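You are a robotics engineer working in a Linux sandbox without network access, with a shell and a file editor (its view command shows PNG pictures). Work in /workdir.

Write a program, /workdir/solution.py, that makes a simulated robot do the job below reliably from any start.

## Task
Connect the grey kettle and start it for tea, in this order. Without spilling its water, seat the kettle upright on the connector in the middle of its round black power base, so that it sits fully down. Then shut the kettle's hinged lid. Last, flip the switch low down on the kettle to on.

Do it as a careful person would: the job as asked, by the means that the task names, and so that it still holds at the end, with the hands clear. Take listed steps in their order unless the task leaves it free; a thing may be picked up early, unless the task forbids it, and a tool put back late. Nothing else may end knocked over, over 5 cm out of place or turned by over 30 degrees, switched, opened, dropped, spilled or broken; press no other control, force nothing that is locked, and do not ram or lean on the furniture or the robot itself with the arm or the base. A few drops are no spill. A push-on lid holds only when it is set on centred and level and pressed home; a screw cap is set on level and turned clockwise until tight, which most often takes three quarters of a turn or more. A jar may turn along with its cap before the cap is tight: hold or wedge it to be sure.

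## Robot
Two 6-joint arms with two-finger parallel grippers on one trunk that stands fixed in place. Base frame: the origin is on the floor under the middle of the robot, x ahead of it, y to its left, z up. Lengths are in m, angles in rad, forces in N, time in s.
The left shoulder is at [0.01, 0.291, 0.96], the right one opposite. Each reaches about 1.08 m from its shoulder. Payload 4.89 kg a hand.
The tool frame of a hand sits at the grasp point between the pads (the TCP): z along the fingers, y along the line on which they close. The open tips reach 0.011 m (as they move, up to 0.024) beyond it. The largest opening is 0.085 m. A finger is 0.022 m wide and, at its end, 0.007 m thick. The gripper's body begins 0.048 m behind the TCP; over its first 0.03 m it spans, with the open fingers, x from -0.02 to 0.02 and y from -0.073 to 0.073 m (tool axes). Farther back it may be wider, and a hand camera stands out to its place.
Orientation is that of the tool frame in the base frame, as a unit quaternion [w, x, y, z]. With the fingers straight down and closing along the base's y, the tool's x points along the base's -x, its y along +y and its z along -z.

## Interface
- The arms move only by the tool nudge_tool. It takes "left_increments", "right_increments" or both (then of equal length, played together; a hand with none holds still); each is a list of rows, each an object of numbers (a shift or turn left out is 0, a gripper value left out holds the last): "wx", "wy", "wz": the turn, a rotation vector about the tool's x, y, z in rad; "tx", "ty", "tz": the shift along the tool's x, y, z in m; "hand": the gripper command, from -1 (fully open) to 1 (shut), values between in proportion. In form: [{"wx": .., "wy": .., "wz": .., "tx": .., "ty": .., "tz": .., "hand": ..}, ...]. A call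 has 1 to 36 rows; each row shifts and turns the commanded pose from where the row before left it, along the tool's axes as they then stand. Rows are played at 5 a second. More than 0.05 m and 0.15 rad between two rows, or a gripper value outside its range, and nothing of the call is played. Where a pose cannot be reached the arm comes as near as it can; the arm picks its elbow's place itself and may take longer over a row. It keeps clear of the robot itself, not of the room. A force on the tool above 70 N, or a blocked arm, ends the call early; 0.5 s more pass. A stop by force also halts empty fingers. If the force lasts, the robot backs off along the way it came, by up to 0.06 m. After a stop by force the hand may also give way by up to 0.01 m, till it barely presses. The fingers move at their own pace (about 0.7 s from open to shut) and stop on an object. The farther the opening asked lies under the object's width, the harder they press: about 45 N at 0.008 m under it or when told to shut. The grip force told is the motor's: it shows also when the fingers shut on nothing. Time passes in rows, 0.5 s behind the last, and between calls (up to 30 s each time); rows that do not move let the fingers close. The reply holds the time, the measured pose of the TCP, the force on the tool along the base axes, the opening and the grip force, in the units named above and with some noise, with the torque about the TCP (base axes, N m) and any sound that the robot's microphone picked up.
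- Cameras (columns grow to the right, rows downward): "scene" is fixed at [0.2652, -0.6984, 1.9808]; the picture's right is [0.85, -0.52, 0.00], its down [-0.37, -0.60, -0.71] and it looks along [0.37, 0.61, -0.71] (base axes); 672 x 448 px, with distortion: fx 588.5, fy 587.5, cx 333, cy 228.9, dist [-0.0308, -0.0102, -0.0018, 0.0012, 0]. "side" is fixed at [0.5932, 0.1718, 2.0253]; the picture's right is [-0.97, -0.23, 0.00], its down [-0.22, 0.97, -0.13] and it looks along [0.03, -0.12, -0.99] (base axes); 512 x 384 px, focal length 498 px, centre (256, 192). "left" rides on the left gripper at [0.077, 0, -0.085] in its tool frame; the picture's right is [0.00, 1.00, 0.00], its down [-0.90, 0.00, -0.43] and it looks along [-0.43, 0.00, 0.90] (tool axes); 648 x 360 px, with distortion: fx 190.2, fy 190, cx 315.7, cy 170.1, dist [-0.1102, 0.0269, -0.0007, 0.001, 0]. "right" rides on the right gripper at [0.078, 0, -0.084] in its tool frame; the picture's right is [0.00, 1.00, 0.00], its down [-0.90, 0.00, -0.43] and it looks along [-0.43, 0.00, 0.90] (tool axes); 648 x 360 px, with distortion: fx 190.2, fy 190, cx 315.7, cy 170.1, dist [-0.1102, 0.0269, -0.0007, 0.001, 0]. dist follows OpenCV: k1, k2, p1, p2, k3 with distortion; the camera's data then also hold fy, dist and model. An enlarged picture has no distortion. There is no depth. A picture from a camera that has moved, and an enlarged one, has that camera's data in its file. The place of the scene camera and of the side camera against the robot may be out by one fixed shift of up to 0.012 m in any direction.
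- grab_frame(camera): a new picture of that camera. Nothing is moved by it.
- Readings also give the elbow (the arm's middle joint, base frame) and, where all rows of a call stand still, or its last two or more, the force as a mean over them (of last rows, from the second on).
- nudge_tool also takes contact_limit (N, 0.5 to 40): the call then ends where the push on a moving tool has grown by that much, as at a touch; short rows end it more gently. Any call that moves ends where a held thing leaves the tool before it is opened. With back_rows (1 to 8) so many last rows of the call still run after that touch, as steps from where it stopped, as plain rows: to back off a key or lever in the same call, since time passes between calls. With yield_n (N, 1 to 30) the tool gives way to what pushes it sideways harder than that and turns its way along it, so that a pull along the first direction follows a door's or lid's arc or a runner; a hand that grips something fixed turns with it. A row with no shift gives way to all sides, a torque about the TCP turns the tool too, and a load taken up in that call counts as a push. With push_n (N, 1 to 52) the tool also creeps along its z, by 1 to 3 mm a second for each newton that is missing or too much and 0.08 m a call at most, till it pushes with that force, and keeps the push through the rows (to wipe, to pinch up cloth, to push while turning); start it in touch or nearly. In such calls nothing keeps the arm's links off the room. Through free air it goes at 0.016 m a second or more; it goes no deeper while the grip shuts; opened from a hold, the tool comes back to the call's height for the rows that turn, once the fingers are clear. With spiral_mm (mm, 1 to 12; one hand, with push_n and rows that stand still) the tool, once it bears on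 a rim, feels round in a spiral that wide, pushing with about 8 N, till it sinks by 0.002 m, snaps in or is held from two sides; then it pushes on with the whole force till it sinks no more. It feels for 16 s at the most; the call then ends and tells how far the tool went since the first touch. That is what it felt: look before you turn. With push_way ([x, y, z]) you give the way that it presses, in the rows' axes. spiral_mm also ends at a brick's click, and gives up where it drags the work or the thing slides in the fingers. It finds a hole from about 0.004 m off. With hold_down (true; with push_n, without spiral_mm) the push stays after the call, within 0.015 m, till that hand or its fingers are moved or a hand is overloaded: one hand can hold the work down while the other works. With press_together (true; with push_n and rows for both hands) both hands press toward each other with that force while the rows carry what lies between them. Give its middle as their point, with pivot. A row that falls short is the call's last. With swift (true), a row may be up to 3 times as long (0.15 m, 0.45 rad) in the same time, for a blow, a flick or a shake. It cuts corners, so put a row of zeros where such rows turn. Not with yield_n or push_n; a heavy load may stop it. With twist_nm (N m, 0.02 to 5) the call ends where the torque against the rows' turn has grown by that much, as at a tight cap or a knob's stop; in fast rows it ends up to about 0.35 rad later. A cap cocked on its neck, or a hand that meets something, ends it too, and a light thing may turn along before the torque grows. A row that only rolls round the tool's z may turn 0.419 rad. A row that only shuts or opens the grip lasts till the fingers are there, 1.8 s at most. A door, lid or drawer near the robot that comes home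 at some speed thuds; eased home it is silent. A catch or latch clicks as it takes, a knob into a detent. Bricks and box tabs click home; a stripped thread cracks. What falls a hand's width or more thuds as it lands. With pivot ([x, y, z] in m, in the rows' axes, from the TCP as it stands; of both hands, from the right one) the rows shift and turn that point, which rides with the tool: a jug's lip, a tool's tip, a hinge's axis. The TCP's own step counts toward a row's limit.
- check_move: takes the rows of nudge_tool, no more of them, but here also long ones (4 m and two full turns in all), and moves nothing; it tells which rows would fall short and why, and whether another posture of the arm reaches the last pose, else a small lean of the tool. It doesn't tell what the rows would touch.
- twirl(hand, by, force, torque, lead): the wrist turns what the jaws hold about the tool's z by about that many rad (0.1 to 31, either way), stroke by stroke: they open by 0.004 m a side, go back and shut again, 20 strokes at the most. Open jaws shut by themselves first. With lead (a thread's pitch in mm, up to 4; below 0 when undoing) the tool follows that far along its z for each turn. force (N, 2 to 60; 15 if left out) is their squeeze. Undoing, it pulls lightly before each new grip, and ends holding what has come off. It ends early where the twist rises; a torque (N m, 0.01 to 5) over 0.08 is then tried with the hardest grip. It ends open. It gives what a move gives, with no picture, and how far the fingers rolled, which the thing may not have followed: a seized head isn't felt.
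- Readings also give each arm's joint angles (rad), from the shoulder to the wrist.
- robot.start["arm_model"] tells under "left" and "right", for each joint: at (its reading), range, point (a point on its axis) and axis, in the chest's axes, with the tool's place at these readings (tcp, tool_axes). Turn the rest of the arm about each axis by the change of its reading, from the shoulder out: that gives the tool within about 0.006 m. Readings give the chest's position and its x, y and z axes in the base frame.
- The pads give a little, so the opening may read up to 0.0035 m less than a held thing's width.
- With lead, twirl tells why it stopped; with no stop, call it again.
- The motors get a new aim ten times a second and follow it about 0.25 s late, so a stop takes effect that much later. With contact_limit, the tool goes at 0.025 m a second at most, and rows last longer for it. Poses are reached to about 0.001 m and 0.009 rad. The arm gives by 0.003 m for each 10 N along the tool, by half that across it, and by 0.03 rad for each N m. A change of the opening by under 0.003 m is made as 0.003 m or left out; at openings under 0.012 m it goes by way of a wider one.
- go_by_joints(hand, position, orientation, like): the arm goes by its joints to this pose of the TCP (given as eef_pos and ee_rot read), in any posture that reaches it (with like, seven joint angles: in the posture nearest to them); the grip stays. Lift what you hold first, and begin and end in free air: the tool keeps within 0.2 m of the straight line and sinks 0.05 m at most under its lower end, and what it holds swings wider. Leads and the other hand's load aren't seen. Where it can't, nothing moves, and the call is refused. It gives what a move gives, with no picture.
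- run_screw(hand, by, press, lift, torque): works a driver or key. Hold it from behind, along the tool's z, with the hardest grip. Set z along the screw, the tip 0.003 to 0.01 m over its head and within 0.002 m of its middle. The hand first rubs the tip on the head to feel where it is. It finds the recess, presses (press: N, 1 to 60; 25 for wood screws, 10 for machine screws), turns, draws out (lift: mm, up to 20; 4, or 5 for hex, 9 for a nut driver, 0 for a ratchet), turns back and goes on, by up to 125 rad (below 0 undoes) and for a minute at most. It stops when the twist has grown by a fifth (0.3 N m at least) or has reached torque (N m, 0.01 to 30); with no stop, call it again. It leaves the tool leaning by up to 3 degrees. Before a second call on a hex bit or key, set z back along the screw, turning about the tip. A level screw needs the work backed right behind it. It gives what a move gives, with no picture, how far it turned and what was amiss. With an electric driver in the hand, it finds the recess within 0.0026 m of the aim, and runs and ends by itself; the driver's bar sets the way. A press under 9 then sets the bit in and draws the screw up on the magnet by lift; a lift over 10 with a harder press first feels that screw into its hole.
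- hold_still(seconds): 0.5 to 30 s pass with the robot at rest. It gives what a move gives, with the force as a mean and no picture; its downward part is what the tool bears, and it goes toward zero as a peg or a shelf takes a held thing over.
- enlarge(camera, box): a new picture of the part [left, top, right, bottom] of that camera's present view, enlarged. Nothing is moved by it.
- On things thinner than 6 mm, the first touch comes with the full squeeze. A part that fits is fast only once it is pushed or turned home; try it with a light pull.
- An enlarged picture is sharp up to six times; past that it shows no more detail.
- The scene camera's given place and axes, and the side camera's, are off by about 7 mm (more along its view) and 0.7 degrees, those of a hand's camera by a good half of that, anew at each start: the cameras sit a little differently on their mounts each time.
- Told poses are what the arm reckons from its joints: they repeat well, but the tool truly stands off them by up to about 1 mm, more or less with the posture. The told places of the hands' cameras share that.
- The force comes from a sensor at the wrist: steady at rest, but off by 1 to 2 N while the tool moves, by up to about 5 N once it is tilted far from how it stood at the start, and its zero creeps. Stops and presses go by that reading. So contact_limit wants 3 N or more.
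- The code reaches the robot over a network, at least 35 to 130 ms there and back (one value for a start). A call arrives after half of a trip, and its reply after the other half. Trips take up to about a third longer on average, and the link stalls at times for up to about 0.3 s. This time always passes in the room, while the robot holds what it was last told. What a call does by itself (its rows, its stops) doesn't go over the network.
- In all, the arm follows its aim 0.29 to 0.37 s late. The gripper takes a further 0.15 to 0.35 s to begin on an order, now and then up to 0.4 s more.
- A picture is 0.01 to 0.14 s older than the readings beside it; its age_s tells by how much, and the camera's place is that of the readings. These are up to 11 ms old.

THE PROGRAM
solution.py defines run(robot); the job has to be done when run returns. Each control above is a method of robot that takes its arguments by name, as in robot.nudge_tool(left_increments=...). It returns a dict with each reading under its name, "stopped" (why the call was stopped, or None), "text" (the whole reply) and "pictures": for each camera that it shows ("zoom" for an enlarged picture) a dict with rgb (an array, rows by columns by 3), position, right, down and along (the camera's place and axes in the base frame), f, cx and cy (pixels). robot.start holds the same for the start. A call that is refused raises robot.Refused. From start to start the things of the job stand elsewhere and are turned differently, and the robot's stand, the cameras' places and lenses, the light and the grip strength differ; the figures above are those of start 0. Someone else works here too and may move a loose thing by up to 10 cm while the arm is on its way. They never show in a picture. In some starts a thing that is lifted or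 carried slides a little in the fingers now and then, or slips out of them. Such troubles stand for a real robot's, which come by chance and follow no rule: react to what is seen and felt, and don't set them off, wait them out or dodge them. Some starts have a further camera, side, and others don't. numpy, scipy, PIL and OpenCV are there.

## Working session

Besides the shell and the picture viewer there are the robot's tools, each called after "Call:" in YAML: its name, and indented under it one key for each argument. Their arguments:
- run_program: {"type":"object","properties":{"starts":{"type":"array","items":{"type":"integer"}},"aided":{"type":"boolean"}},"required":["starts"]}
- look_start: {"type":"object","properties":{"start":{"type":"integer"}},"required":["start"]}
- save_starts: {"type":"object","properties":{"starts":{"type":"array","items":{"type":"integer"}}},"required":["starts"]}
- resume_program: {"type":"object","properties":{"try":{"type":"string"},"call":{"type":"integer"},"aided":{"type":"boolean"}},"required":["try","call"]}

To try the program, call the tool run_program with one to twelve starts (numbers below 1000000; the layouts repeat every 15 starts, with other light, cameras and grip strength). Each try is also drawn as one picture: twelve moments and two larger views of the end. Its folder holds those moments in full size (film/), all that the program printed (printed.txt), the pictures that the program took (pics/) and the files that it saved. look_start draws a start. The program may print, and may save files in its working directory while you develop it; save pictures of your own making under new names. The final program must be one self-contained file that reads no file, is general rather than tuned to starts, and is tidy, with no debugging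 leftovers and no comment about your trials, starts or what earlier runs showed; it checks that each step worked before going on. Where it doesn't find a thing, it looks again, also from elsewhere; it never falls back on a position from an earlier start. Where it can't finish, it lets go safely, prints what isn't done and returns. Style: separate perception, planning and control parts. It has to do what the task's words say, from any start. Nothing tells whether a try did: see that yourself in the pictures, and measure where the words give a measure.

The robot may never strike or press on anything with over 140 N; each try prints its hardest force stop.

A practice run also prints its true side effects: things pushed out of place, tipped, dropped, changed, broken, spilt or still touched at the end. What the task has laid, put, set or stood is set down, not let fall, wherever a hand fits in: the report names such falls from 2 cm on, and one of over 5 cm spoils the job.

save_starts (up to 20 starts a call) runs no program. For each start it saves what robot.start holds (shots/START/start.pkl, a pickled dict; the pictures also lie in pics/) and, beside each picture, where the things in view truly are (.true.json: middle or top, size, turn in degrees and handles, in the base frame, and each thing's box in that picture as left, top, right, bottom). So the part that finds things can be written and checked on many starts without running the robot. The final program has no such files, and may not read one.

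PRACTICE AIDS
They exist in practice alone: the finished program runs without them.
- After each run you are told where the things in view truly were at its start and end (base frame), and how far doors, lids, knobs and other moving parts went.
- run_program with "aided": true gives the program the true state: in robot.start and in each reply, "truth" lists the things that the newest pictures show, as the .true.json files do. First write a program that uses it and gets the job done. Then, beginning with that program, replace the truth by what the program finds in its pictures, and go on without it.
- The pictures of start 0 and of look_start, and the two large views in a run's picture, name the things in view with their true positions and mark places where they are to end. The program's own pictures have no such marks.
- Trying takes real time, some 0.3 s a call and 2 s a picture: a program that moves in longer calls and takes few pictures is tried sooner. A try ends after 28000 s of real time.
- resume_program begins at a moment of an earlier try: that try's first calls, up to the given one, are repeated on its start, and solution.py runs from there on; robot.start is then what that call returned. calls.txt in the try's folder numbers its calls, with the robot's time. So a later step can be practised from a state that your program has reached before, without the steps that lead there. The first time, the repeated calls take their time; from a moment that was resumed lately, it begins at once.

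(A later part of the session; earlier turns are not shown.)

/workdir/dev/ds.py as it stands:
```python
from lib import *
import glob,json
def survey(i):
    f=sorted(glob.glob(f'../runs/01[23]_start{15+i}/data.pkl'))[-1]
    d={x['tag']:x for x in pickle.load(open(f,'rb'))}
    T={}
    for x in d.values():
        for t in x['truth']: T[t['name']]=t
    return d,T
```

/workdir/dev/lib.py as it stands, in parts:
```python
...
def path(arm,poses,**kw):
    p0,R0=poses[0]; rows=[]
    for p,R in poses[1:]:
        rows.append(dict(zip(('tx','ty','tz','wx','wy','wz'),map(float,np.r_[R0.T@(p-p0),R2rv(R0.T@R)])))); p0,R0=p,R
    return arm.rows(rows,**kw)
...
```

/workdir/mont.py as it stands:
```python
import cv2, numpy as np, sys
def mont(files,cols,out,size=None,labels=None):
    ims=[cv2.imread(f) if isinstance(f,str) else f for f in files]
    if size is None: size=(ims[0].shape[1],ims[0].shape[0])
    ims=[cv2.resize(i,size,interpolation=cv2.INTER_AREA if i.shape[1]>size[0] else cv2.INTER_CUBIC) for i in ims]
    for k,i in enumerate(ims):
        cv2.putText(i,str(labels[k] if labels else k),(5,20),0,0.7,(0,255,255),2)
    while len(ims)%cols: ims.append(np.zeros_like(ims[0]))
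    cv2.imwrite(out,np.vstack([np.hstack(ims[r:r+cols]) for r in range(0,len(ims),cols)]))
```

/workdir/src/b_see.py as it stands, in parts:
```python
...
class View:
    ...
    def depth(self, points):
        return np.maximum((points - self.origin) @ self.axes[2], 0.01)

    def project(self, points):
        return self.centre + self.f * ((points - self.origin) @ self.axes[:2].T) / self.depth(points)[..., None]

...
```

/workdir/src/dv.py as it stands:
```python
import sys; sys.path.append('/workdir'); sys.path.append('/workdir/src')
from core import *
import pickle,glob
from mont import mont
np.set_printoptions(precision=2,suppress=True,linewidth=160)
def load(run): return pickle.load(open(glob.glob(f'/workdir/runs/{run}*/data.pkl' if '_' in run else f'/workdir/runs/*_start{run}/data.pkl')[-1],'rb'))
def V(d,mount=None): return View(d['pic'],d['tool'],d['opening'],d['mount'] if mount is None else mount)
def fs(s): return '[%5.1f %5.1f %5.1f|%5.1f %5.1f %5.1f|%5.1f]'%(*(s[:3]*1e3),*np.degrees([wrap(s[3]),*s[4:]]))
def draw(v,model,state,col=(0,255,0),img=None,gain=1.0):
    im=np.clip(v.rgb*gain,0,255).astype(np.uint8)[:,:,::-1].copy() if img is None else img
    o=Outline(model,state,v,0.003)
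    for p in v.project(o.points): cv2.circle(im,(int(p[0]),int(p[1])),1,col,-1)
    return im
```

Call:
run_program:
  starts: [135,137,142,145,143,144]
  aided: true

```text
start 135: the program ran to its end; ended at 244 s after 128 calls; force stops 0; side effects: none; picture: runs/019_start135/film.png
truly, at the start (base frame, m): kettle middle [0.604, -0.012, 0.998], turned 163.0 degrees; kettle base middle [0.974, 0.189, 0.911], turned 50.0 degrees; kettle lid middle [0.583, -0.006, 1.156], turned to 82.0 degrees (shut 0.0, open 82.0); kettle switch middle [0.609, 0.087, 0.922], turned to 0.0 degrees (shut 0.0, open 14.0)
truly, at the end (base frame, m): kettle middle [0.954, 0.166, 1.014], turned -138.0 degrees; kettle base middle [0.981, 0.192, 0.911], turned 40.0 degrees; kettle lid middle [0.976, 0.185, 1.115], turned to -0.0 degrees (shut 0.0, open 82.0); kettle switch middle [0.873, 0.222, 0.929], turned to 14.0 degrees (shut 0.0, open 14.0)
truly, parts that move: kettle lid turns from 0 (shut) to 82 (open) degrees: 82 at the start, -0 to 82 on the way, -0 at the end; kettle switch turns from 0 (shut) to 14 (open) degrees: 0 at the start, 0 to 14 on the way, 14 at the end; sandwich press switch turns from -7 (shut) to 7 (open) degrees: -7 at the start, -7 to -7 on the way, -7 at the end; sandwich press lid turns from 0 (shut) to 100 (open) degrees: -0 at the start, -0 to -0 on the way, -0 at the end; top drawer slides from 0 (shut) to 475 (open) mm: 0 at the start, 0 to 0 on the way, 0 at the end; kitchen scale tare button slides from 0 (shut) to 2 (open) mm: -0 at the start, -0 to -0 on the way, -0 at the end; toaster lever slides from 0 (shut) to 76 (open) mm: -0 at the start, -0 to -0 on the way, -0 at the end; toaster browning dial turns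 from 0 (shut) to 250 (open) degrees: 100 at the start, 100 to 100 on the way, 100 at the end
The kettle is seated, shut and on.

start 137: the program ran to its end; ended at 240 s after 127 calls; force stops 0; side effects: none; picture: runs/019_start137/film.png
truly, at the start (base frame, m): kettle middle [0.579, 0.176, 0.998], turned -19.0 degrees; kettle base middle [0.925, 0.19, 0.911], turned 64.0 degrees; kettle lid middle [0.6, 0.17, 1.156], turned to 82.0 degrees (shut 0.0, open 82.0); kettle switch middle [0.569, 0.077, 0.922], turned to 0.0 degrees (shut 0.0, open 14.0)
truly, at the end (base frame, m): kettle middle [0.902, 0.167, 1.014], turned -143.0 degrees; kettle base middle [0.925, 0.19, 0.911], turned 64.0 degrees; kettle lid middle [0.925, 0.183, 1.115], turned to -0.0 degrees (shut 0.0, open 82.0); kettle switch middle [0.826, 0.23, 0.929], turned to 14.0 degrees (shut 0.0, open 14.0)
truly, parts that move: kettle lid turns from 0 (shut) to 82 (open) degrees: 82 at the start, -0 to 82 on the way, -0 at the end; kettle switch turns from 0 (shut) to 14 (open) degrees: 0 at the start, 0 to 14 on the way, 14 at the end; toaster lever slides from 0 (shut) to 76 (open) mm: -0 at the start, -0 to -0 on the way, -0 at the end; sandwich press lid turns from 0 (shut) to 100 (open) degrees: -0 at the start, -0 to -0 on the way, -0 at the end; sandwich press switch turns from -7 (shut) to 7 (open) degrees: -7 at the start, -7 to -7 on the way, -7 at the end; toaster browning dial turns from 0 (shut) to 250 (open) degrees: 100 at the start, 100 to 100 on the way, 100 at the end
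The kettle is seated, shut and on.

start 142: the program ran to its end; ended at 600 s after 313 calls; force stops 0; side effects: none; picture: runs/019_start142/film.png
truly, at the start (base frame, m): kettle middle [0.475, 0.04, 0.998], turned -86.0 degrees; kettle base middle [0.95, 0.255, 0.911], turned 96.0 degrees; kettle lid middle [0.477, 0.018, 1.156], turned to 82.0 degrees (shut 0.0, open 82.0); kettle switch middle [0.38, 0.009, 0.922], turned to 0.0 degrees (shut 0.0, open 14.0)
truly, at the end (base frame, m): kettle middle [0.932, 0.219, 1.018], turned -123.0 degrees; kettle base middle [0.955, 0.256, 0.911], turned 93.0 degrees; kettle lid middle [0.926, 0.191, 1.175], turned to 81.8 degrees (shut 0.0, open 82.0); kettle switch middle [0.835, 0.256, 0.947], turned to 0.0 degrees (shut 0.0, open 14.0)
truly, parts that move: kettle lid turns from 0 (shut) to 82 (open) degrees: 82 at the start, 81.7 to 82 on the way, 81.8 at the end; kettle switch turns from 0 (shut) to 14 (open) degrees: 0 at the start, 0 to 0 on the way, 0 at the end; toaster lever slides from 0 (shut) to 76 (open) mm: -0 at the start, -0 to -0 on the way, -0 at the end; sandwich press switch turns from -7 (shut) to 7 (open) degrees: -7 at the start, -7 to -7 on the way, -7 at the end; sandwich press lid turns from 0 (shut) to 100 (open) degrees: -0 at the start, -0 to -0 on the way, -0 at the end; kitchen scale tare button slides from 0 (shut) to 2 (open) mm: -0 at the start, -0 to -0 on the way, -0 at the end; top drawer slides from 0 (shut) to 475 (open) mm: 0 at the start, 0 to 0 on the way, 0 at the end; toaster browning dial turns from 0 (shut) to 250 (open) degrees: 100 at the start, 100 to 100 on the way, 100 at the end
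Setback: the kettle is not on the hand
Setback: the finger did not get through the handle
Setback: the finger did not get through the handle
Setback: the finger did not get through the handle
Setback: the finger did not get through the handle
Setback: the finger did not get through the handle
Setback: the finger did not get through the handle
Setback: the finger did not get through the handle
Setback: the finger did not get through the handle
Setback: the finger did not get through the handle
Setback: the finger did not get through the handle
Not done: seat the kettle on its base; shut the lid; switch the kettle on

start 145: the program ran to its end; ended at 488 s after 260 calls; force stops 0; side effects: none; picture: runs/019_start145/film.png
truly, at the start (base frame, m): kettle middle [0.59, 0.108, 0.998], turned 110.0 degrees; kettle base middle [0.969, 0.219, 0.911], turned 83.0 degrees; kettle lid middle [0.582, 0.129, 1.156], turned to 82.0 degrees (shut 0.0, open 82.0); kettle switch middle [0.673, 0.164, 0.922], turned to 0.0 degrees (shut 0.0, open 14.0)
truly, at the end (base frame, m): kettle middle [0.959, 0.195, 1.014], turned -131.0 degrees; kettle base middle [0.975, 0.222, 0.911], turned 78.0 degrees; kettle lid middle [0.977, 0.216, 1.115], turned to -0.0 degrees (shut 0.0, open 82.0); kettle switch middle [0.871, 0.24, 0.929], turned to 14.0 degrees (shut 0.0, open 14.0)
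truly, parts that move: kettle lid turns from 0 (shut) to 82 (open) degrees: 82 at the start, -0 to 82 on the way, -0 at the end; kettle switch turns from 0 (shut) to 14 (open) degrees: 0 at the start, 0 to 14 on the way, 14 at the end; toaster lever slides from 0 (shut) to 76 (open) mm: -0 at the start, -0 to -0 on the way, -0 at the end; toaster browning dial turns from 0 (shut) to 250 (open) degrees: 100 at the start, 100 to 100 on the way, 100 at the end; sandwich press lid turns from 0 (shut) to 100 (open) degrees: -0 at the start, -0 to -0 on the way, -0 at the end; top drawer slides from 0 (shut) to 475 (open) mm: 0 at the start, 0 to 0 on the way, 0 at the end; kitchen scale tare button slides from 0 (shut) to 2 (open) mm: -0 at the start, -0 to -0 on the way, -0 at the end; sandwich press switch turns from -7 (shut) to 7 (open) degrees: -7 at the start, -7 to -7 on the way, -7 at the end
The kettle is seated, shut and on.

start 143: the program ran to its end; ended at 240 s after 122 calls; force stops 0; side effects: none; picture: runs/019_start143/film.png
truly, at the start (base frame, m): kettle middle [0.558, -0.051, 0.998], turned 130.0 degrees; kettle base middle [1.004, 0.243, 0.911], turned -36.0 degrees; kettle lid middle [0.543, -0.034, 1.156], turned to 82.0 degrees (shut 0.0, open 82.0); kettle switch middle [0.617, 0.029, 0.922], turned to 0.0 degrees (shut 0.0, open 14.0)
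truly, at the end (base frame, m): kettle middle [0.988, 0.217, 1.014], turned -125.0 degrees; kettle base middle [1.004, 0.243, 0.911], turned -36.0 degrees; kettle lid middle [1.004, 0.24, 1.115], turned to -0.0 degrees (shut 0.0, open 82.0); kettle switch middle [0.896, 0.252, 0.929], turned to 14.0 degrees (shut 0.0, open 14.0)
truly, parts that move: kettle lid turns from 0 (shut) to 82 (open) degrees: 82 at the start, -0 to 82 on the way, -0 at the end; kettle switch turns from 0 (shut) to 14 (open) degrees: 0 at the start, 0 to 14 on the way, 14 at the end; sandwich press switch turns from -7 (shut) to 7 (open) degrees: -7 at the start, -7 to -7 on the way, -7 at the end; sandwich press lid turns from 0 (shut) to 100 (open) degrees: -0 at the start, -0 to -0 on the way, -0 at the end; top drawer slides from 0 (shut) to 475 (open) mm: 0 at the start, 0 to 0 on the way, 0 at the end; toaster lever slides from 0 (shut) to 76 (open) mm: -0 at the start, -0 to -0 on the way, -0 at the end; toaster browning dial turns from 0 (shut) to 250 (open) degrees: 100 at the start, 100 to 100 on the way, 100 at the end
The kettle is seated, shut and on.

start 144: the program ran to its end; ended at 238 s after 121 calls; force stops 0; side effects: none; picture: runs/019_start144/film.png
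truly, at the start (base frame, m): kettle middle [0.577, 0.149, 0.998], turned 96.0 degrees; kettle base middle [0.84, 0.261, 0.911], turned 4.0 degrees; kettle lid middle [0.574, 0.171, 1.156], turned to 82.0 degrees (shut 0.0, open 82.0); kettle switch middle [0.671, 0.184, 0.922], turned to 0.0 degrees (shut 0.0, open 14.0)
truly, at the end (base frame, m): kettle middle [0.823, 0.234, 1.014], turned -123.0 degrees; kettle base middle [0.84, 0.261, 0.911], turned 4.0 degrees; kettle lid middle [0.839, 0.257, 1.115], turned to -0.0 degrees (shut 0.0, open 82.0); kettle switch middle [0.73, 0.267, 0.929], turned to 14.0 degrees (shut 0.0, open 14.0)
truly, parts that move: kettle lid turns from 0 (shut) to 82 (open) degrees: 82 at the start, -0 to 82 on the way, -0 at the end; kettle switch turns from 0 (shut) to 14 (open) degrees: 0 at the start, 0 to 14 on the way, 14 at the end; toaster lever slides from 0 (shut) to 76 (open) mm: -0 at the start, -0 to -0 on the way, -0 at the end; toaster browning dial turns from 0 (shut) to 250 (open) degrees: 100 at the start, 100 to 100 on the way, 100 at the end; toaster cancel button slides from 0 (shut) to 2 (open) mm: -0 at the start, -0 to -0 on the way, -0 at the end; sandwich press lid turns from 0 (shut) to 100 (open) degrees: -0 at the start, -0 to -0 on the way, -0 at the end; sandwich press switch turns from -7 (shut) to 7 (open) degrees: -7 at the start, -7 to -7 on the way, -7 at the end; top drawer slides from 0 (shut) to 475 (open) mm: 0 at the start, 0 to 0 on the way, 0 at the end
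The kettle is seated, shut and on.
```

```bash
cd /workdir/runs && for s in 142 145; do echo == $s; awk '/ hook/{p=1} p' 019_start$s/log.txt | cut -c1-190 | head -$([ $s = 142 ] && echo 34 || echo 75); done
```

```text
== 142
 70.6 hook
 84.9    track_kettle [482.4 71.8 900.0|-119.5 0.0 0.0|82.0] q0.82 err[1.3 0.1 0.1|-1.6 -0.1 -0.2|0.2] #12
 99.0      blind [481.1 73.4 946.6|-118.0 0.6 -0.5|82.0]  err[2.2 2.5 1.0|-0.6 0.7 -0.9|0.2] w13.7 0.0511 [-60. -86.  -6.]
101.7      blind [481.5 73.2 939.9|-118.0 0.0 0.1|82.0]  err[2.0 2.0 0.6|-0.6 0.4 -1.0|0.2] w13.5 0.0511 [-57. -87.  -4.]
110.8      blind [482.8 254.8 940.4|-104.0 -0.1 -0.2|82.0]  err[2.1 1.9 0.6|-1.1 0.8 -0.8|0.2] w13.8 0.0511 [-56. -86.  -8.]
117.5      blind [630.8 256.1 939.4|-123.8 0.3 0.4|82.0]  err[-1.2 3.2 0.1|0.0 0.7 -0.4|0.2] w13.1 0.0511 [-63. -89.   1.]
132.1      blind [948.9 253.2 938.9|-124.3 -0.3 -0.2|82.0]  err[11.0 -4.6 0.2|-3.7 -0.9 -2.6|0.2] w12.0 0.0511 [-72. -86.  -0.]
132.1 feel_for_dish
137.6      blind [947.9 255.8 928.7|-124.1 0.1 -0.1|82.0]  err[-0.1 3.0 0.6|-0.4 0.8 -0.2|0.1] w11.6 0.0515 [-47. -78.   1.]
141.7    stop: stopped in row 3 (left hand): the held thing left the tool; the commanded pose is now the measured o F [-0.5, -4.5, -3.8]
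141.7    foot [947.9 255.8 923.6|-124.1 0.0 0.0|82.0] true [947.3 252.5 922.7|-122.4 -0.8 -0.3|81.8] F [ 0.1 -1.8 -4.7]
146.5      blind [953.2 250.8 928.0|-124.0 -0.2 0.3|82.0]  err[7.8 -3.3 0.1|-3.8 -0.4 -1.0|0.2] w11.2 0.0508 [-60. -83.  -1.]
152.2    foot [953.2 250.8 921.2|-124.0 0.0 0.0|82.0] true [949.0 255.6 922.5|-120.7 1.0 0.4|81.8] F [-0.4 -0.6 -7. ]
158.0 let_go
160.6    stop: stopped in row 1 (left hand): the held thing left the tool; the commanded pose is now the measured o F [-0.1, -2.9, -4.7]
165.1    stop: stopped in row 3 (left hand): the force on the tool changed by as much as was asked; the commanded p F [0.5, -2.8, -4.2]
177.6    left at [945.2 250.8 921.0|-123.1 3.3 2.1|81.8]
177.6    !! check_hold the kettle is not on the hand
177.6    !! feel_for_dish the kettle is not on the hand
177.6    !! carry_to_base the kettle is not on the hand
177.6    !! seat_kettle the kettle is not on the hand
177.6 find_kettle
197.1    search_kettle [970.9 251.3 900.0|21.3 0.0 0.0|0.0] q0.35 err[25.7 0.5 -21.0|144.4 -3.3 -2.1|-81.8] #15
197.1    fit [941.7 252.0 919.1|24.2 3.5 4.3|0.0] q0.64 err[-3.5 1.3 -1.9|147.3 0.2 2.1|-81.8] #15
197.1 inspect
206.4    track_kettle [944.2 251.8 918.3|16.9 3.5 3.8|0.2] q0.72 err[-1.0 1.0 -2.7|140.0 0.2 1.7|-81.6] #17
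206.4 carry_off_base
206.4 hook
218.2    text: left hand out of reach, approached as far as the arm can: row 12 (row 12: the arm would meet the robot's body; short by 0.01 m and 0.087 rad)
219.2    text: left hand out of reach, approached as far as the arm can: row 1 (row 1: the arm would meet the robot's body; short by 0.004 m and 0.017 rad)
219.2    !! hook the finger did not get through the handle
219.2    !! carry_off_base the finger did not get through the handle
219.2    !! seat_kettle the finger did not get through the handle
219.2 find_kettle
== 145
 80.0 hook
 94.0    track_kettle [542.6 73.7 900.0|-122.1 0.0 0.0|82.0] q0.87 err[1.4 -1.4 -0.1|-0.7 -0.2 -0.0|0.1] #12
107.6      blind [538.6 74.7 946.1|-121.2 0.2 -0.1|82.0]  err[2.3 0.8 1.6|-1.3 0.8 -1.1|0.2] w13.8 0.0515 [-61. -82.  -9.]
110.0      blind [533.0 75.0 940.0|-121.2 0.2 -0.1|82.0]  err[2.3 0.7 1.4|-1.1 0.7 -1.1|0.2] w12.9 0.0515 [-60. -93.   0.]
117.4      blind [531.4 217.2 939.2|-110.0 -0.1 0.5|82.0]  err[1.1 1.7 1.7|-1.1 1.1 -0.6|0.2] w13.8 0.0515 [-63. -80.  -8.]
123.8      blind [683.4 217.8 939.7|-132.7 -0.3 -0.2|82.0]  err[2.3 1.0 2.0|-0.8 0.8 -1.3|0.2] w13.0 0.0515 [-62. -91.  -3.]
137.1      blind [967.6 218.6 941.1|-133.0 -0.0 -0.2|82.0]  err[8.2 -4.3 1.5|-3.5 -0.2 -2.2|0.2] w12.8 0.0515 [-67. -86.  -8.]
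137.1 feel_for_dish
139.9      blind [967.8 218.2 929.6|-133.0 0.2 -0.0|82.0]  err[3.7 -1.8 1.4|-1.8 0.2 -1.5|0.2] w11.0 0.0515 [-60. -83.   7.]
144.0    foot [967.8 218.2 924.7|-133.0 0.0 0.0|82.0] true [965.2 220.0 924.7|-131.3 0.2 1.0|81.8] F [-0.2 -0.1 -7. ]
149.1      blind [972.8 212.3 929.2|-133.0 -0.2 -0.0|82.0]  err[6.9 -3.8 0.9|-2.8 -0.4 -2.0|0.2] w12.5 0.0508 [-62. -89.  -2.]
154.5    foot [972.8 212.3 922.2|-133.0 0.0 0.0|82.0] true [967.5 216.6 922.5|-130.0 0.4 1.4|81.8] F [-0.5 -2.  -8.2]
159.2      blind [962.5 222.6 929.2|-132.9 0.0 0.1|82.0]  err[0.2 1.1 1.0|-0.7 0.5 -0.7|0.2] w12.3 0.0508 [-58. -91.   1.]
167.5    foot [962.5 222.6 921.1|-132.9 0.0 0.0|82.0] true [962.1 222.5 921.2|-134.5 1.8 2.1|81.8] F [-0.9 -0.6 -7.2]
172.4      blind [967.8 217.9 928.6|-132.9 -0.1 0.1|82.0]  err[-0.5 2.7 1.9|2.6 -1.0 -2.4|0.2] w13.1 0.0512 [-60. -88.   1.]
179.2    foot [967.8 217.9 918.9|-132.9 0.0 0.0|82.0] true [970.4 215.3 919.1|-135.6 1.5 1.9|81.8] F [-0.3 -2.2 -9. ]
183.8    stop: stopped in row 3 (left hand): the held thing left the tool; the commanded pose is now the measured o F [-0.4, -0.5, 2.1]
183.8    foot [967.8 217.9 914.0|-132.9 0.0 0.0|82.0] true [972.3 218.1 918.6|-137.7 2.5 0.6|81.9] F [0.6 0.2 0.7]
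183.8 let_go
196.8    left at [972.3 218.1 918.6|-137.7 2.5 0.6|81.9]
196.8 inspect
211.0    track_kettle [972.9 216.3 920.1|-137.9 2.1 0.4|82.4] q0.83 err[0.6 -1.8 1.5|-0.3 -0.4 -0.1|0.5] #14
211.0 inspect
217.6    track_kettle [973.1 215.8 920.1|-138.1 2.1 0.4|82.4] q0.82 err[0.8 -2.3 1.5|-0.4 -0.4 -0.2|0.5] #16
217.6 carry_off_base
217.6 hook
243.0      blind [971.0 216.3 946.0|-138.3 2.2 0.4|82.4]  err[-1.6 4.6 2.8|0.9 1.1 -0.5|0.5] w13.2 0.0521 [-62. -89.   1.]
243.0 put_back
245.4      blind [971.7 216.0 940.3|-138.3 0.1 -0.2|82.4]  err[2.2 0.3 3.2|-1.1 0.5 -1.2|0.5] w13.5 0.0521 [-62. -83.  -4.]
247.8      blind [973.8 216.3 940.6|-138.3 0.1 -0.2|82.4]  err[2.6 0.2 3.2|-1.0 0.5 -1.3|0.5] w13.5 0.0521 [-63. -83.  -3.]
261.5      blind [681.7 214.2 938.8|-137.9 -0.4 0.2|82.4]  err[-7.6 17.7 4.9|9.2 -1.0 -4.8|0.6] w13.9 0.0512 [-52. -86.  14.]
267.6      blind [533.6 217.5 941.0|-110.2 0.3 -0.0|82.4]  err[-15.2 13.0 4.8|9.8 1.4 -4.8|0.6] w13.8 0.0512 [-54. -80.  16.]
271.7      blind [531.9 167.6 939.5|-103.9 -0.1 0.2|82.4]  err[-17.0 10.8 4.3|9.5 1.8 -4.6|0.6] w14.3 0.0512 [-50. -79.  10.]
282.5    stop: stopped in row 3 (left hand): the held thing left the tool; the commanded pose is now the measured o F [-0.1, -0.7, 1.1]
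282.5    foot [533.3 168.7 901.9|-103.9 0.0 0.0|82.4] true [559.5 161.1 900.3|-112.6 0.1 -0.2|81.9] F [ 0.   0.2 -0.6]
282.5 let_go
294.5    left at [559.5 161.1 900.3|-112.6 0.1 -0.2|81.9]
294.5 find_kettle
313.0    search_kettle [559.7 159.7 900.0|-112.9 0.0 0.0|82.0] q0.77 err[0.3 -1.4 -0.3|-0.3 -0.1 0.2|0.1] #19
313.0 carry_to_base
313.0 find_base
322.7    search_base [973.2 219.1] q0.48 err [-1.8 -2.9]
327.1    fit [974.3 220.3] q0.96 err [-0.7 -1.7]
328.1    measure_lane [0.392 0.078]
328.1    seating_yaw -132.0
328.1 hook
342.1    track_kettle [561.6 159.5 900.0|-114.0 0.0 0.0|82.0] q0.90 err[2.1 -1.5 -0.3|-1.4 -0.1 0.2|0.1] #24
355.9      blind [557.2 159.3 946.3|-112.9 0.1 -0.0|82.0]  err[1.4 1.0 1.9|-0.7 1.1 -0.7|0.2] w13.9 0.0515 [-61. -82. -10.]
358.8      blind [533.5 160.1 939.7|-113.1 0.2 -0.1|82.0]  err[2.5 0.4 1.9|-1.1 0.9 -1.0|0.2] w13.5 0.0515 [-63. -82.  -4.]
363.1      blind [532.0 220.3 940.0|-108.7 -0.0 0.1|82.0]  err[1.7 0.7 2.0|-1.0 1.1 -0.6|0.2] w13.4 0.0515 [-64. -81.  -7.]
369.6      blind [683.6 220.2 940.5|-132.0 -0.1 -0.1|82.0]  err[1.4 0.7 2.3|-0.8 0.7 -1.1|0.2] w12.9 0.0515 [-68. -90.  -1.]
384.2      blind [973.8 219.7 941.9|-132.2 -0.3 0.0|82.0]  err[2.3 10.3 5.6|0.7 3.0 -4.0|0.2] w13.3 0.0545 [-63. -84.   3.]
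384.2 feel_for_dish
387.2      blind [974.7 220.4 929.2|-132.2 0.3 -0.0|82.0]  err[1.9 9.1 5.1|0.3 2.5 -3.7|0.2] w12.7 0.0545 [-65. -89.   9.]
400.2    foot [974.7 220.4 916.7|-132.2 0.0 0.0|82.0] true [978.5 218.1 916.0|-130.9 0.2 0.2|81.8] F [-0.3  0.2 -5.9]
403.6    stop: stopped in row 3 (left hand): the held thing left the tool; the commanded pose is now the measured o F [-0.3, -0.5, 2.2]
403.6    foot [974.7 220.4 914.4|-132.2 0.0 0.0|82.0] true [979.1 219.3 915.9|-130.8 -0.0 0.1|81.9] F [0.1 0.3 0.7]
403.6 let_go
416.6    left at [979.1 219.3 915.9|-130.8 -0.0 0.1|81.9]
416.6 inspect
430.8    track_kettle [979.9 217.5 917.0|-131.3 -0.3 0.1|82.9] q0.83 err[0.8 -1.8 1.1|-0.6 -0.2 -0.0|1.0] #26
430.8 shut_lid
442.9 inspect
449.3    track_kettle [980.5 217.4 917.5|-131.3 -0.4 -0.6|3.0] q0.82 err[1.4 -1.9 1.6|-0.5 -0.4 -0.7|0.1] #28
457.9    stop: stopped in row 21 (left hand): the force on the tool changed by as much as was asked; the commanded  F [0.7, 0.9, 3.9]
457.9    text: heard: click
459.6 inspect
466.2    track_kettle [980.7 217.4 916.7|-131.2 -0.5 -0.4|0.7] q0.82 err[1.6 -2.0 0.7|-0.7 -0.5 -0.5|0.7] #30
466.2 switch_on
475.0    text: heard: click
478.7 inspect
484.9    track_kettle [980.5 217.2 916.9|-130.8 -0.6 -0.6|0.8] q0.81 err[1.5 -2.2 0.9|-0.3 -0.6 -0.6|0.8] #32
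484.9    lamp_is_lit True
484.9    lamp_is_lit True
484.9 clear_hands
```

```bash
cd /workdir/runs && for s in 135 137 143 144; do echo == $s; grep "blind\|foot\|left at" 019_start$s/log.txt | cut -c1-160 | tail -5; done
```

```text
== 135
141.3    foot [974.0 189.6 925.3|-143.4 0.0 0.0|82.0] true [981.5 168.6 920.2|-145.8 -3.4 0.4|81.8] F [-1.1 -0.3 -5.3]
147.3      blind [977.4 184.4 929.0|-143.2 0.2 0.0|82.0]  err[4.4 -2.8 1.3|-5.4 -0.5 -1.7|0.2] w14.4 0.0509 [-40. -80.  -0.]
157.2    foot [977.4 184.4 917.8|-143.2 0.0 0.0|82.0] true [977.1 188.4 916.8|-136.7 0.4 -0.1|81.9] F [ 3.3  3.  -0.4]
157.2    foot [977.4 184.4 917.8|-143.2 0.0 0.0|82.0] true [977.1 188.4 916.8|-136.7 0.4 -0.1|81.9] F [ 3.3  3.  -0.4]
170.3    left at [977.4 187.5 916.0|-138.1 0.1 0.1|81.8]
== 137
132.8      blind [925.2 189.2 940.0|-142.8 0.0 0.1|82.0]  err[4.9 9.0 4.2|1.9 1.5 -4.3|0.3] w17.4 0.0533 [-53. -61. -32.]
135.8      blind [925.1 189.9 929.2|-143.3 0.0 -0.0|82.0]  err[4.6 8.7 4.2|1.7 1.5 -4.3|0.3] w16.8 0.0533 [-52. -64. -27.]
148.7    foot [925.1 189.9 917.1|-143.3 0.0 0.0|82.0] true [927.1 185.6 915.9|-143.3 -0.1 0.0|81.9] F [ -2.2   1.  -11.6]
149.6    foot [925.1 189.9 917.8|-143.3 0.0 0.0|82.0] true [927.1 186.2 916.0|-143.3 0.2 0.1|81.9] F [-2.9  2.1 -3.3]
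167.9    left at [927.1 186.2 916.0|-143.3 0.2 0.1|81.9]
== 143
137.1      blind [1002.7 243.1 939.7|-125.2 -0.1 0.0|82.0]  err[0.3 1.2 0.7|-0.6 0.4 -0.8|0.2] w13.5 0.0509 [-57. -91.  -5.]
140.0      blind [1002.8 243.6 928.7|-125.2 -0.1 0.0|82.0]  err[0.2 1.5 0.3|-0.7 0.4 -0.6|0.2] w13.4 0.0509 [-59. -94.  -5.]
151.4    foot [1002.8 243.6 915.0|-125.2 0.0 0.0|82.0] true [1003.9 242.8 915.9|-124.1 -0.0 0.2|81.8] F [-0.3  0.4 -7.8]
153.7    foot [1002.8 243.6 912.3|-125.2 0.0 0.0|82.0] true [1005.7 242.6 915.9|-125.1 0.1 0.2|81.9] F [1.  1.2 0.7]
166.6    left at [1005.7 242.6 915.9|-125.1 0.1 0.2|81.9]
== 144
139.3      blind [838.1 260.3 939.8|-124.0 0.0 0.1|82.0]  err[0.6 -0.2 1.3|-0.7 0.6 -0.9|0.2] w13.6 0.0508 [-61. -85.  -7.]
142.2      blind [838.4 260.0 929.3|-124.0 0.0 0.1|82.0]  err[0.7 0.3 1.1|-0.8 0.5 -0.8|0.2] w12.8 0.0508 [-63. -90.   1.]
154.0    foot [838.4 260.0 916.2|-124.0 0.0 0.0|82.0] true [840.1 260.3 916.0|-123.6 0.1 0.0|81.9] F [ 0.3  0.5 -1.5]
154.0    foot [838.4 260.0 916.2|-124.0 0.0 0.0|82.0] true [840.1 260.3 916.0|-123.6 0.1 0.0|81.9] F [ 0.3  0.5 -1.5]
166.8    left at [839.9 260.2 915.8|-123.1 -0.1 0.2|81.9]
```

```bash
cd /workdir/src && python - <<'E'
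import sys; sys.path.append('../dev')
from dv import *
import ds
def g(v): return (255*(np.clip(v.rgb,0,255)/255)**0.45).astype(np.uint8)[:,:,::-1].copy()
def crop(v,c,h=0.17,S=420):
    p=v.project(np.array(c)); r=h*v.f/v.depth(np.array(c)); M=np.array([[S/2/r,0,S/2-p[0]*S/2/r],[0,S/2/r,S/2-p[1]*S/2/r]])
    return cv2.warpAffine(g(v),M,(S,S),flags=cv2.INTER_CUBIC)
ims=[];lab=[]
D=load('019_start142'); b=np.array([0.97,0.26,0.94])
for i in(0,1,2,10,16,17): ims.append(crop(V(D[i]),b)); lab.append('L7 %d'%i); print(i,V(D[i]).origin)
D=load('019_start145'); b=np.array([0.99,0.23,0.94])
for i in(10,13,14,22,25,26): ims.append(crop(V(D[i]),b)); lab.append('L10 %d'%i)
mont(ims,4,'../view/cord3.png',labels=lab)
E
```

```text
0 [0.5591 0.2014 1.3928]
1 [0.549  0.2761 1.4083]
2 [ 0.3231 -0.0452  1.3741]
10 [0.6798 0.2599 1.3294]
16 [0.6287 0.2476 1.4307]
17 [0.5394 0.2483 1.2537]
```

View /workdir/view/cord3.png

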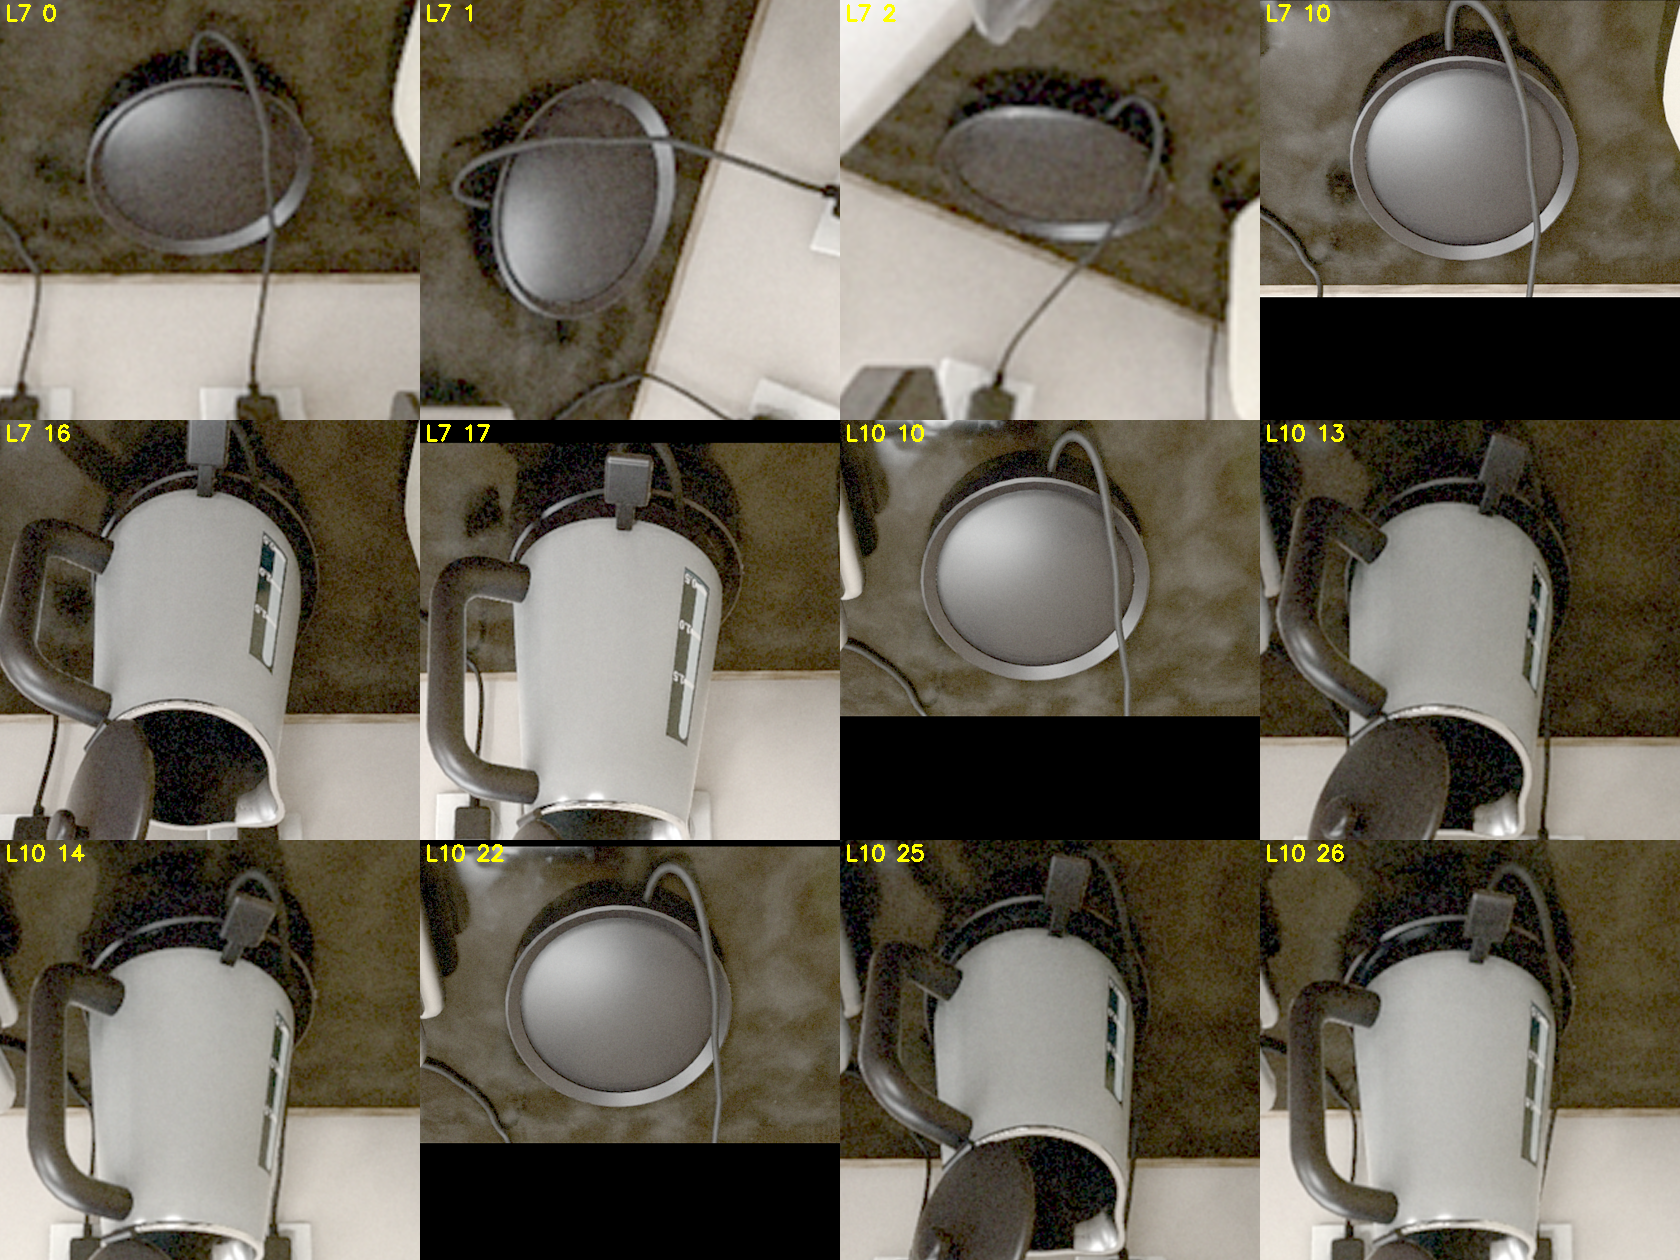

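```bash
cd /workdir/src && wc -l *.py && cat mk.sh && cat a_head.py
```

```text
   104 a_head.py
   370 b_see.py
   171 c_plan.py
  1163 core.py
   142 d_ctl.py
    13 dv.py
   376 e_job.py
    16 t_elbow.py
    16 t_plan.py
    38 t_sway.py
    71 z_dev.py
  2480 total
#!/bin/sh
cd /workdir/src; cat a_head.py b_see.py c_plan.py d_ctl.py e_job.py > core.py
if [ "$1" = final ]; then cp core.py ../solution.py; else cat core.py z_dev.py > ../solution.py; fi
"""Seat the kettle on its power base, shut its lid and switch it on.

The left hand's camera calibrates itself on the worktop's grain and then finds the kettle and the
base by fitting their outlines. The kettle is turned where it stands till its handle suits the arm.
It is carried with one finger hooked through the handle and the other braced outside it, so that it
hangs upright. Shut fingertips then work the lid and the switch. Every step is checked by sight or
by force and is repeated if it did not work.

A pose is a pair (position, 3 x 3 axes) in the robot's base frame. The kettle's own frame has its
origin under the middle of its foot, x toward the handle and z up.
"""
import itertools
from collections import namedtuple

import cv2
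import numpy as np
from scipy.ndimage import map_coordinates
from scipy.optimize import least_squares
from scipy.spatial.transform import Rotation

rad = np.radians
UP = np.array([0.0, 0.0, 1.0])

WORKTOP = 0.900
BASE_RADIUS, BASE_HEIGHT = 0.0895, 0.023
SEAT = WORKTOP + 0.016  # the floor of the base's dish
HINGE = np.array([0.0615, 0.0, 0.199])
KNOB = np.array([-0.074, 0.0, 0.026])  # its top, from the hinge of the shut lid
LID_OPEN = rad(82)
SWITCH_BEARING = rad(-60)
FULL_OPENING = 0.0852

# A thing's state is an array of these; the base uses the first three.
X, Y, Z, YAW, TILT_X, TILT_Y, LID = range(7)
STANDING = (X, Y, YAW)
FLOATING = (X, Y, Z, YAW, TILT_X, TILT_Y)


def rotation(vector):
    return cv2.Rodrigues(np.asarray(vector, float))[0]


def rotation_vector(matrix):
    return Rotation.from_matrix(matrix).as_rotvec()


def yawed(angle):
    return rotation(angle * UP)


def unit(angle):
    return np.array([np.cos(angle), np.sin(angle), 0.0])


def wrap(angle):
    return (angle + np.pi) % (2 * np.pi) - np.pi


def compose(outer, inner):
    return outer[0] + outer[1] @ inner[0], outer[1] @ inner[1]


def inverse(pose):
    return -pose[1].T @ pose[0], pose[1].T


def shifted(pose, shift):
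    return pose[0] + shift, pose[1]


def upright(x, y, z, yaw=0.0, lid=LID_OPEN):
    return np.array([x, y, z, yaw, 0.0, 0.0, lid])


def pose_of(state):
    return state[:3].copy(), rotation([state[TILT_X], state[TILT_Y], 0]) @ yawed(state[YAW])


def state_of(pose, lid):
    yaw = np.arctan2(pose[1][1, 0], pose[1][0, 0])
    return np.r_[pose[0], yaw, rotation_vector(pose[1] @ yawed(-yaw))[:2], lid]


def tilt_of(state):
    return np.hypot(state[TILT_X], state[TILT_Y])


def apart(a, b):
    return np.hypot(a[X] - b[X], a[Y] - b[Y])


def on_kettle(state, point):
    foot, axes = pose_of(state)
    return foot + axes @ point


def knob_top(state):
    return on_kettle(state, HINGE + rotation([0, state[LID], 0]) @ KNOB)


def paddle_top(state):
    return on_kettle(state, 0.113 * unit(SWITCH_BEARING) + 0.026 * UP)
```

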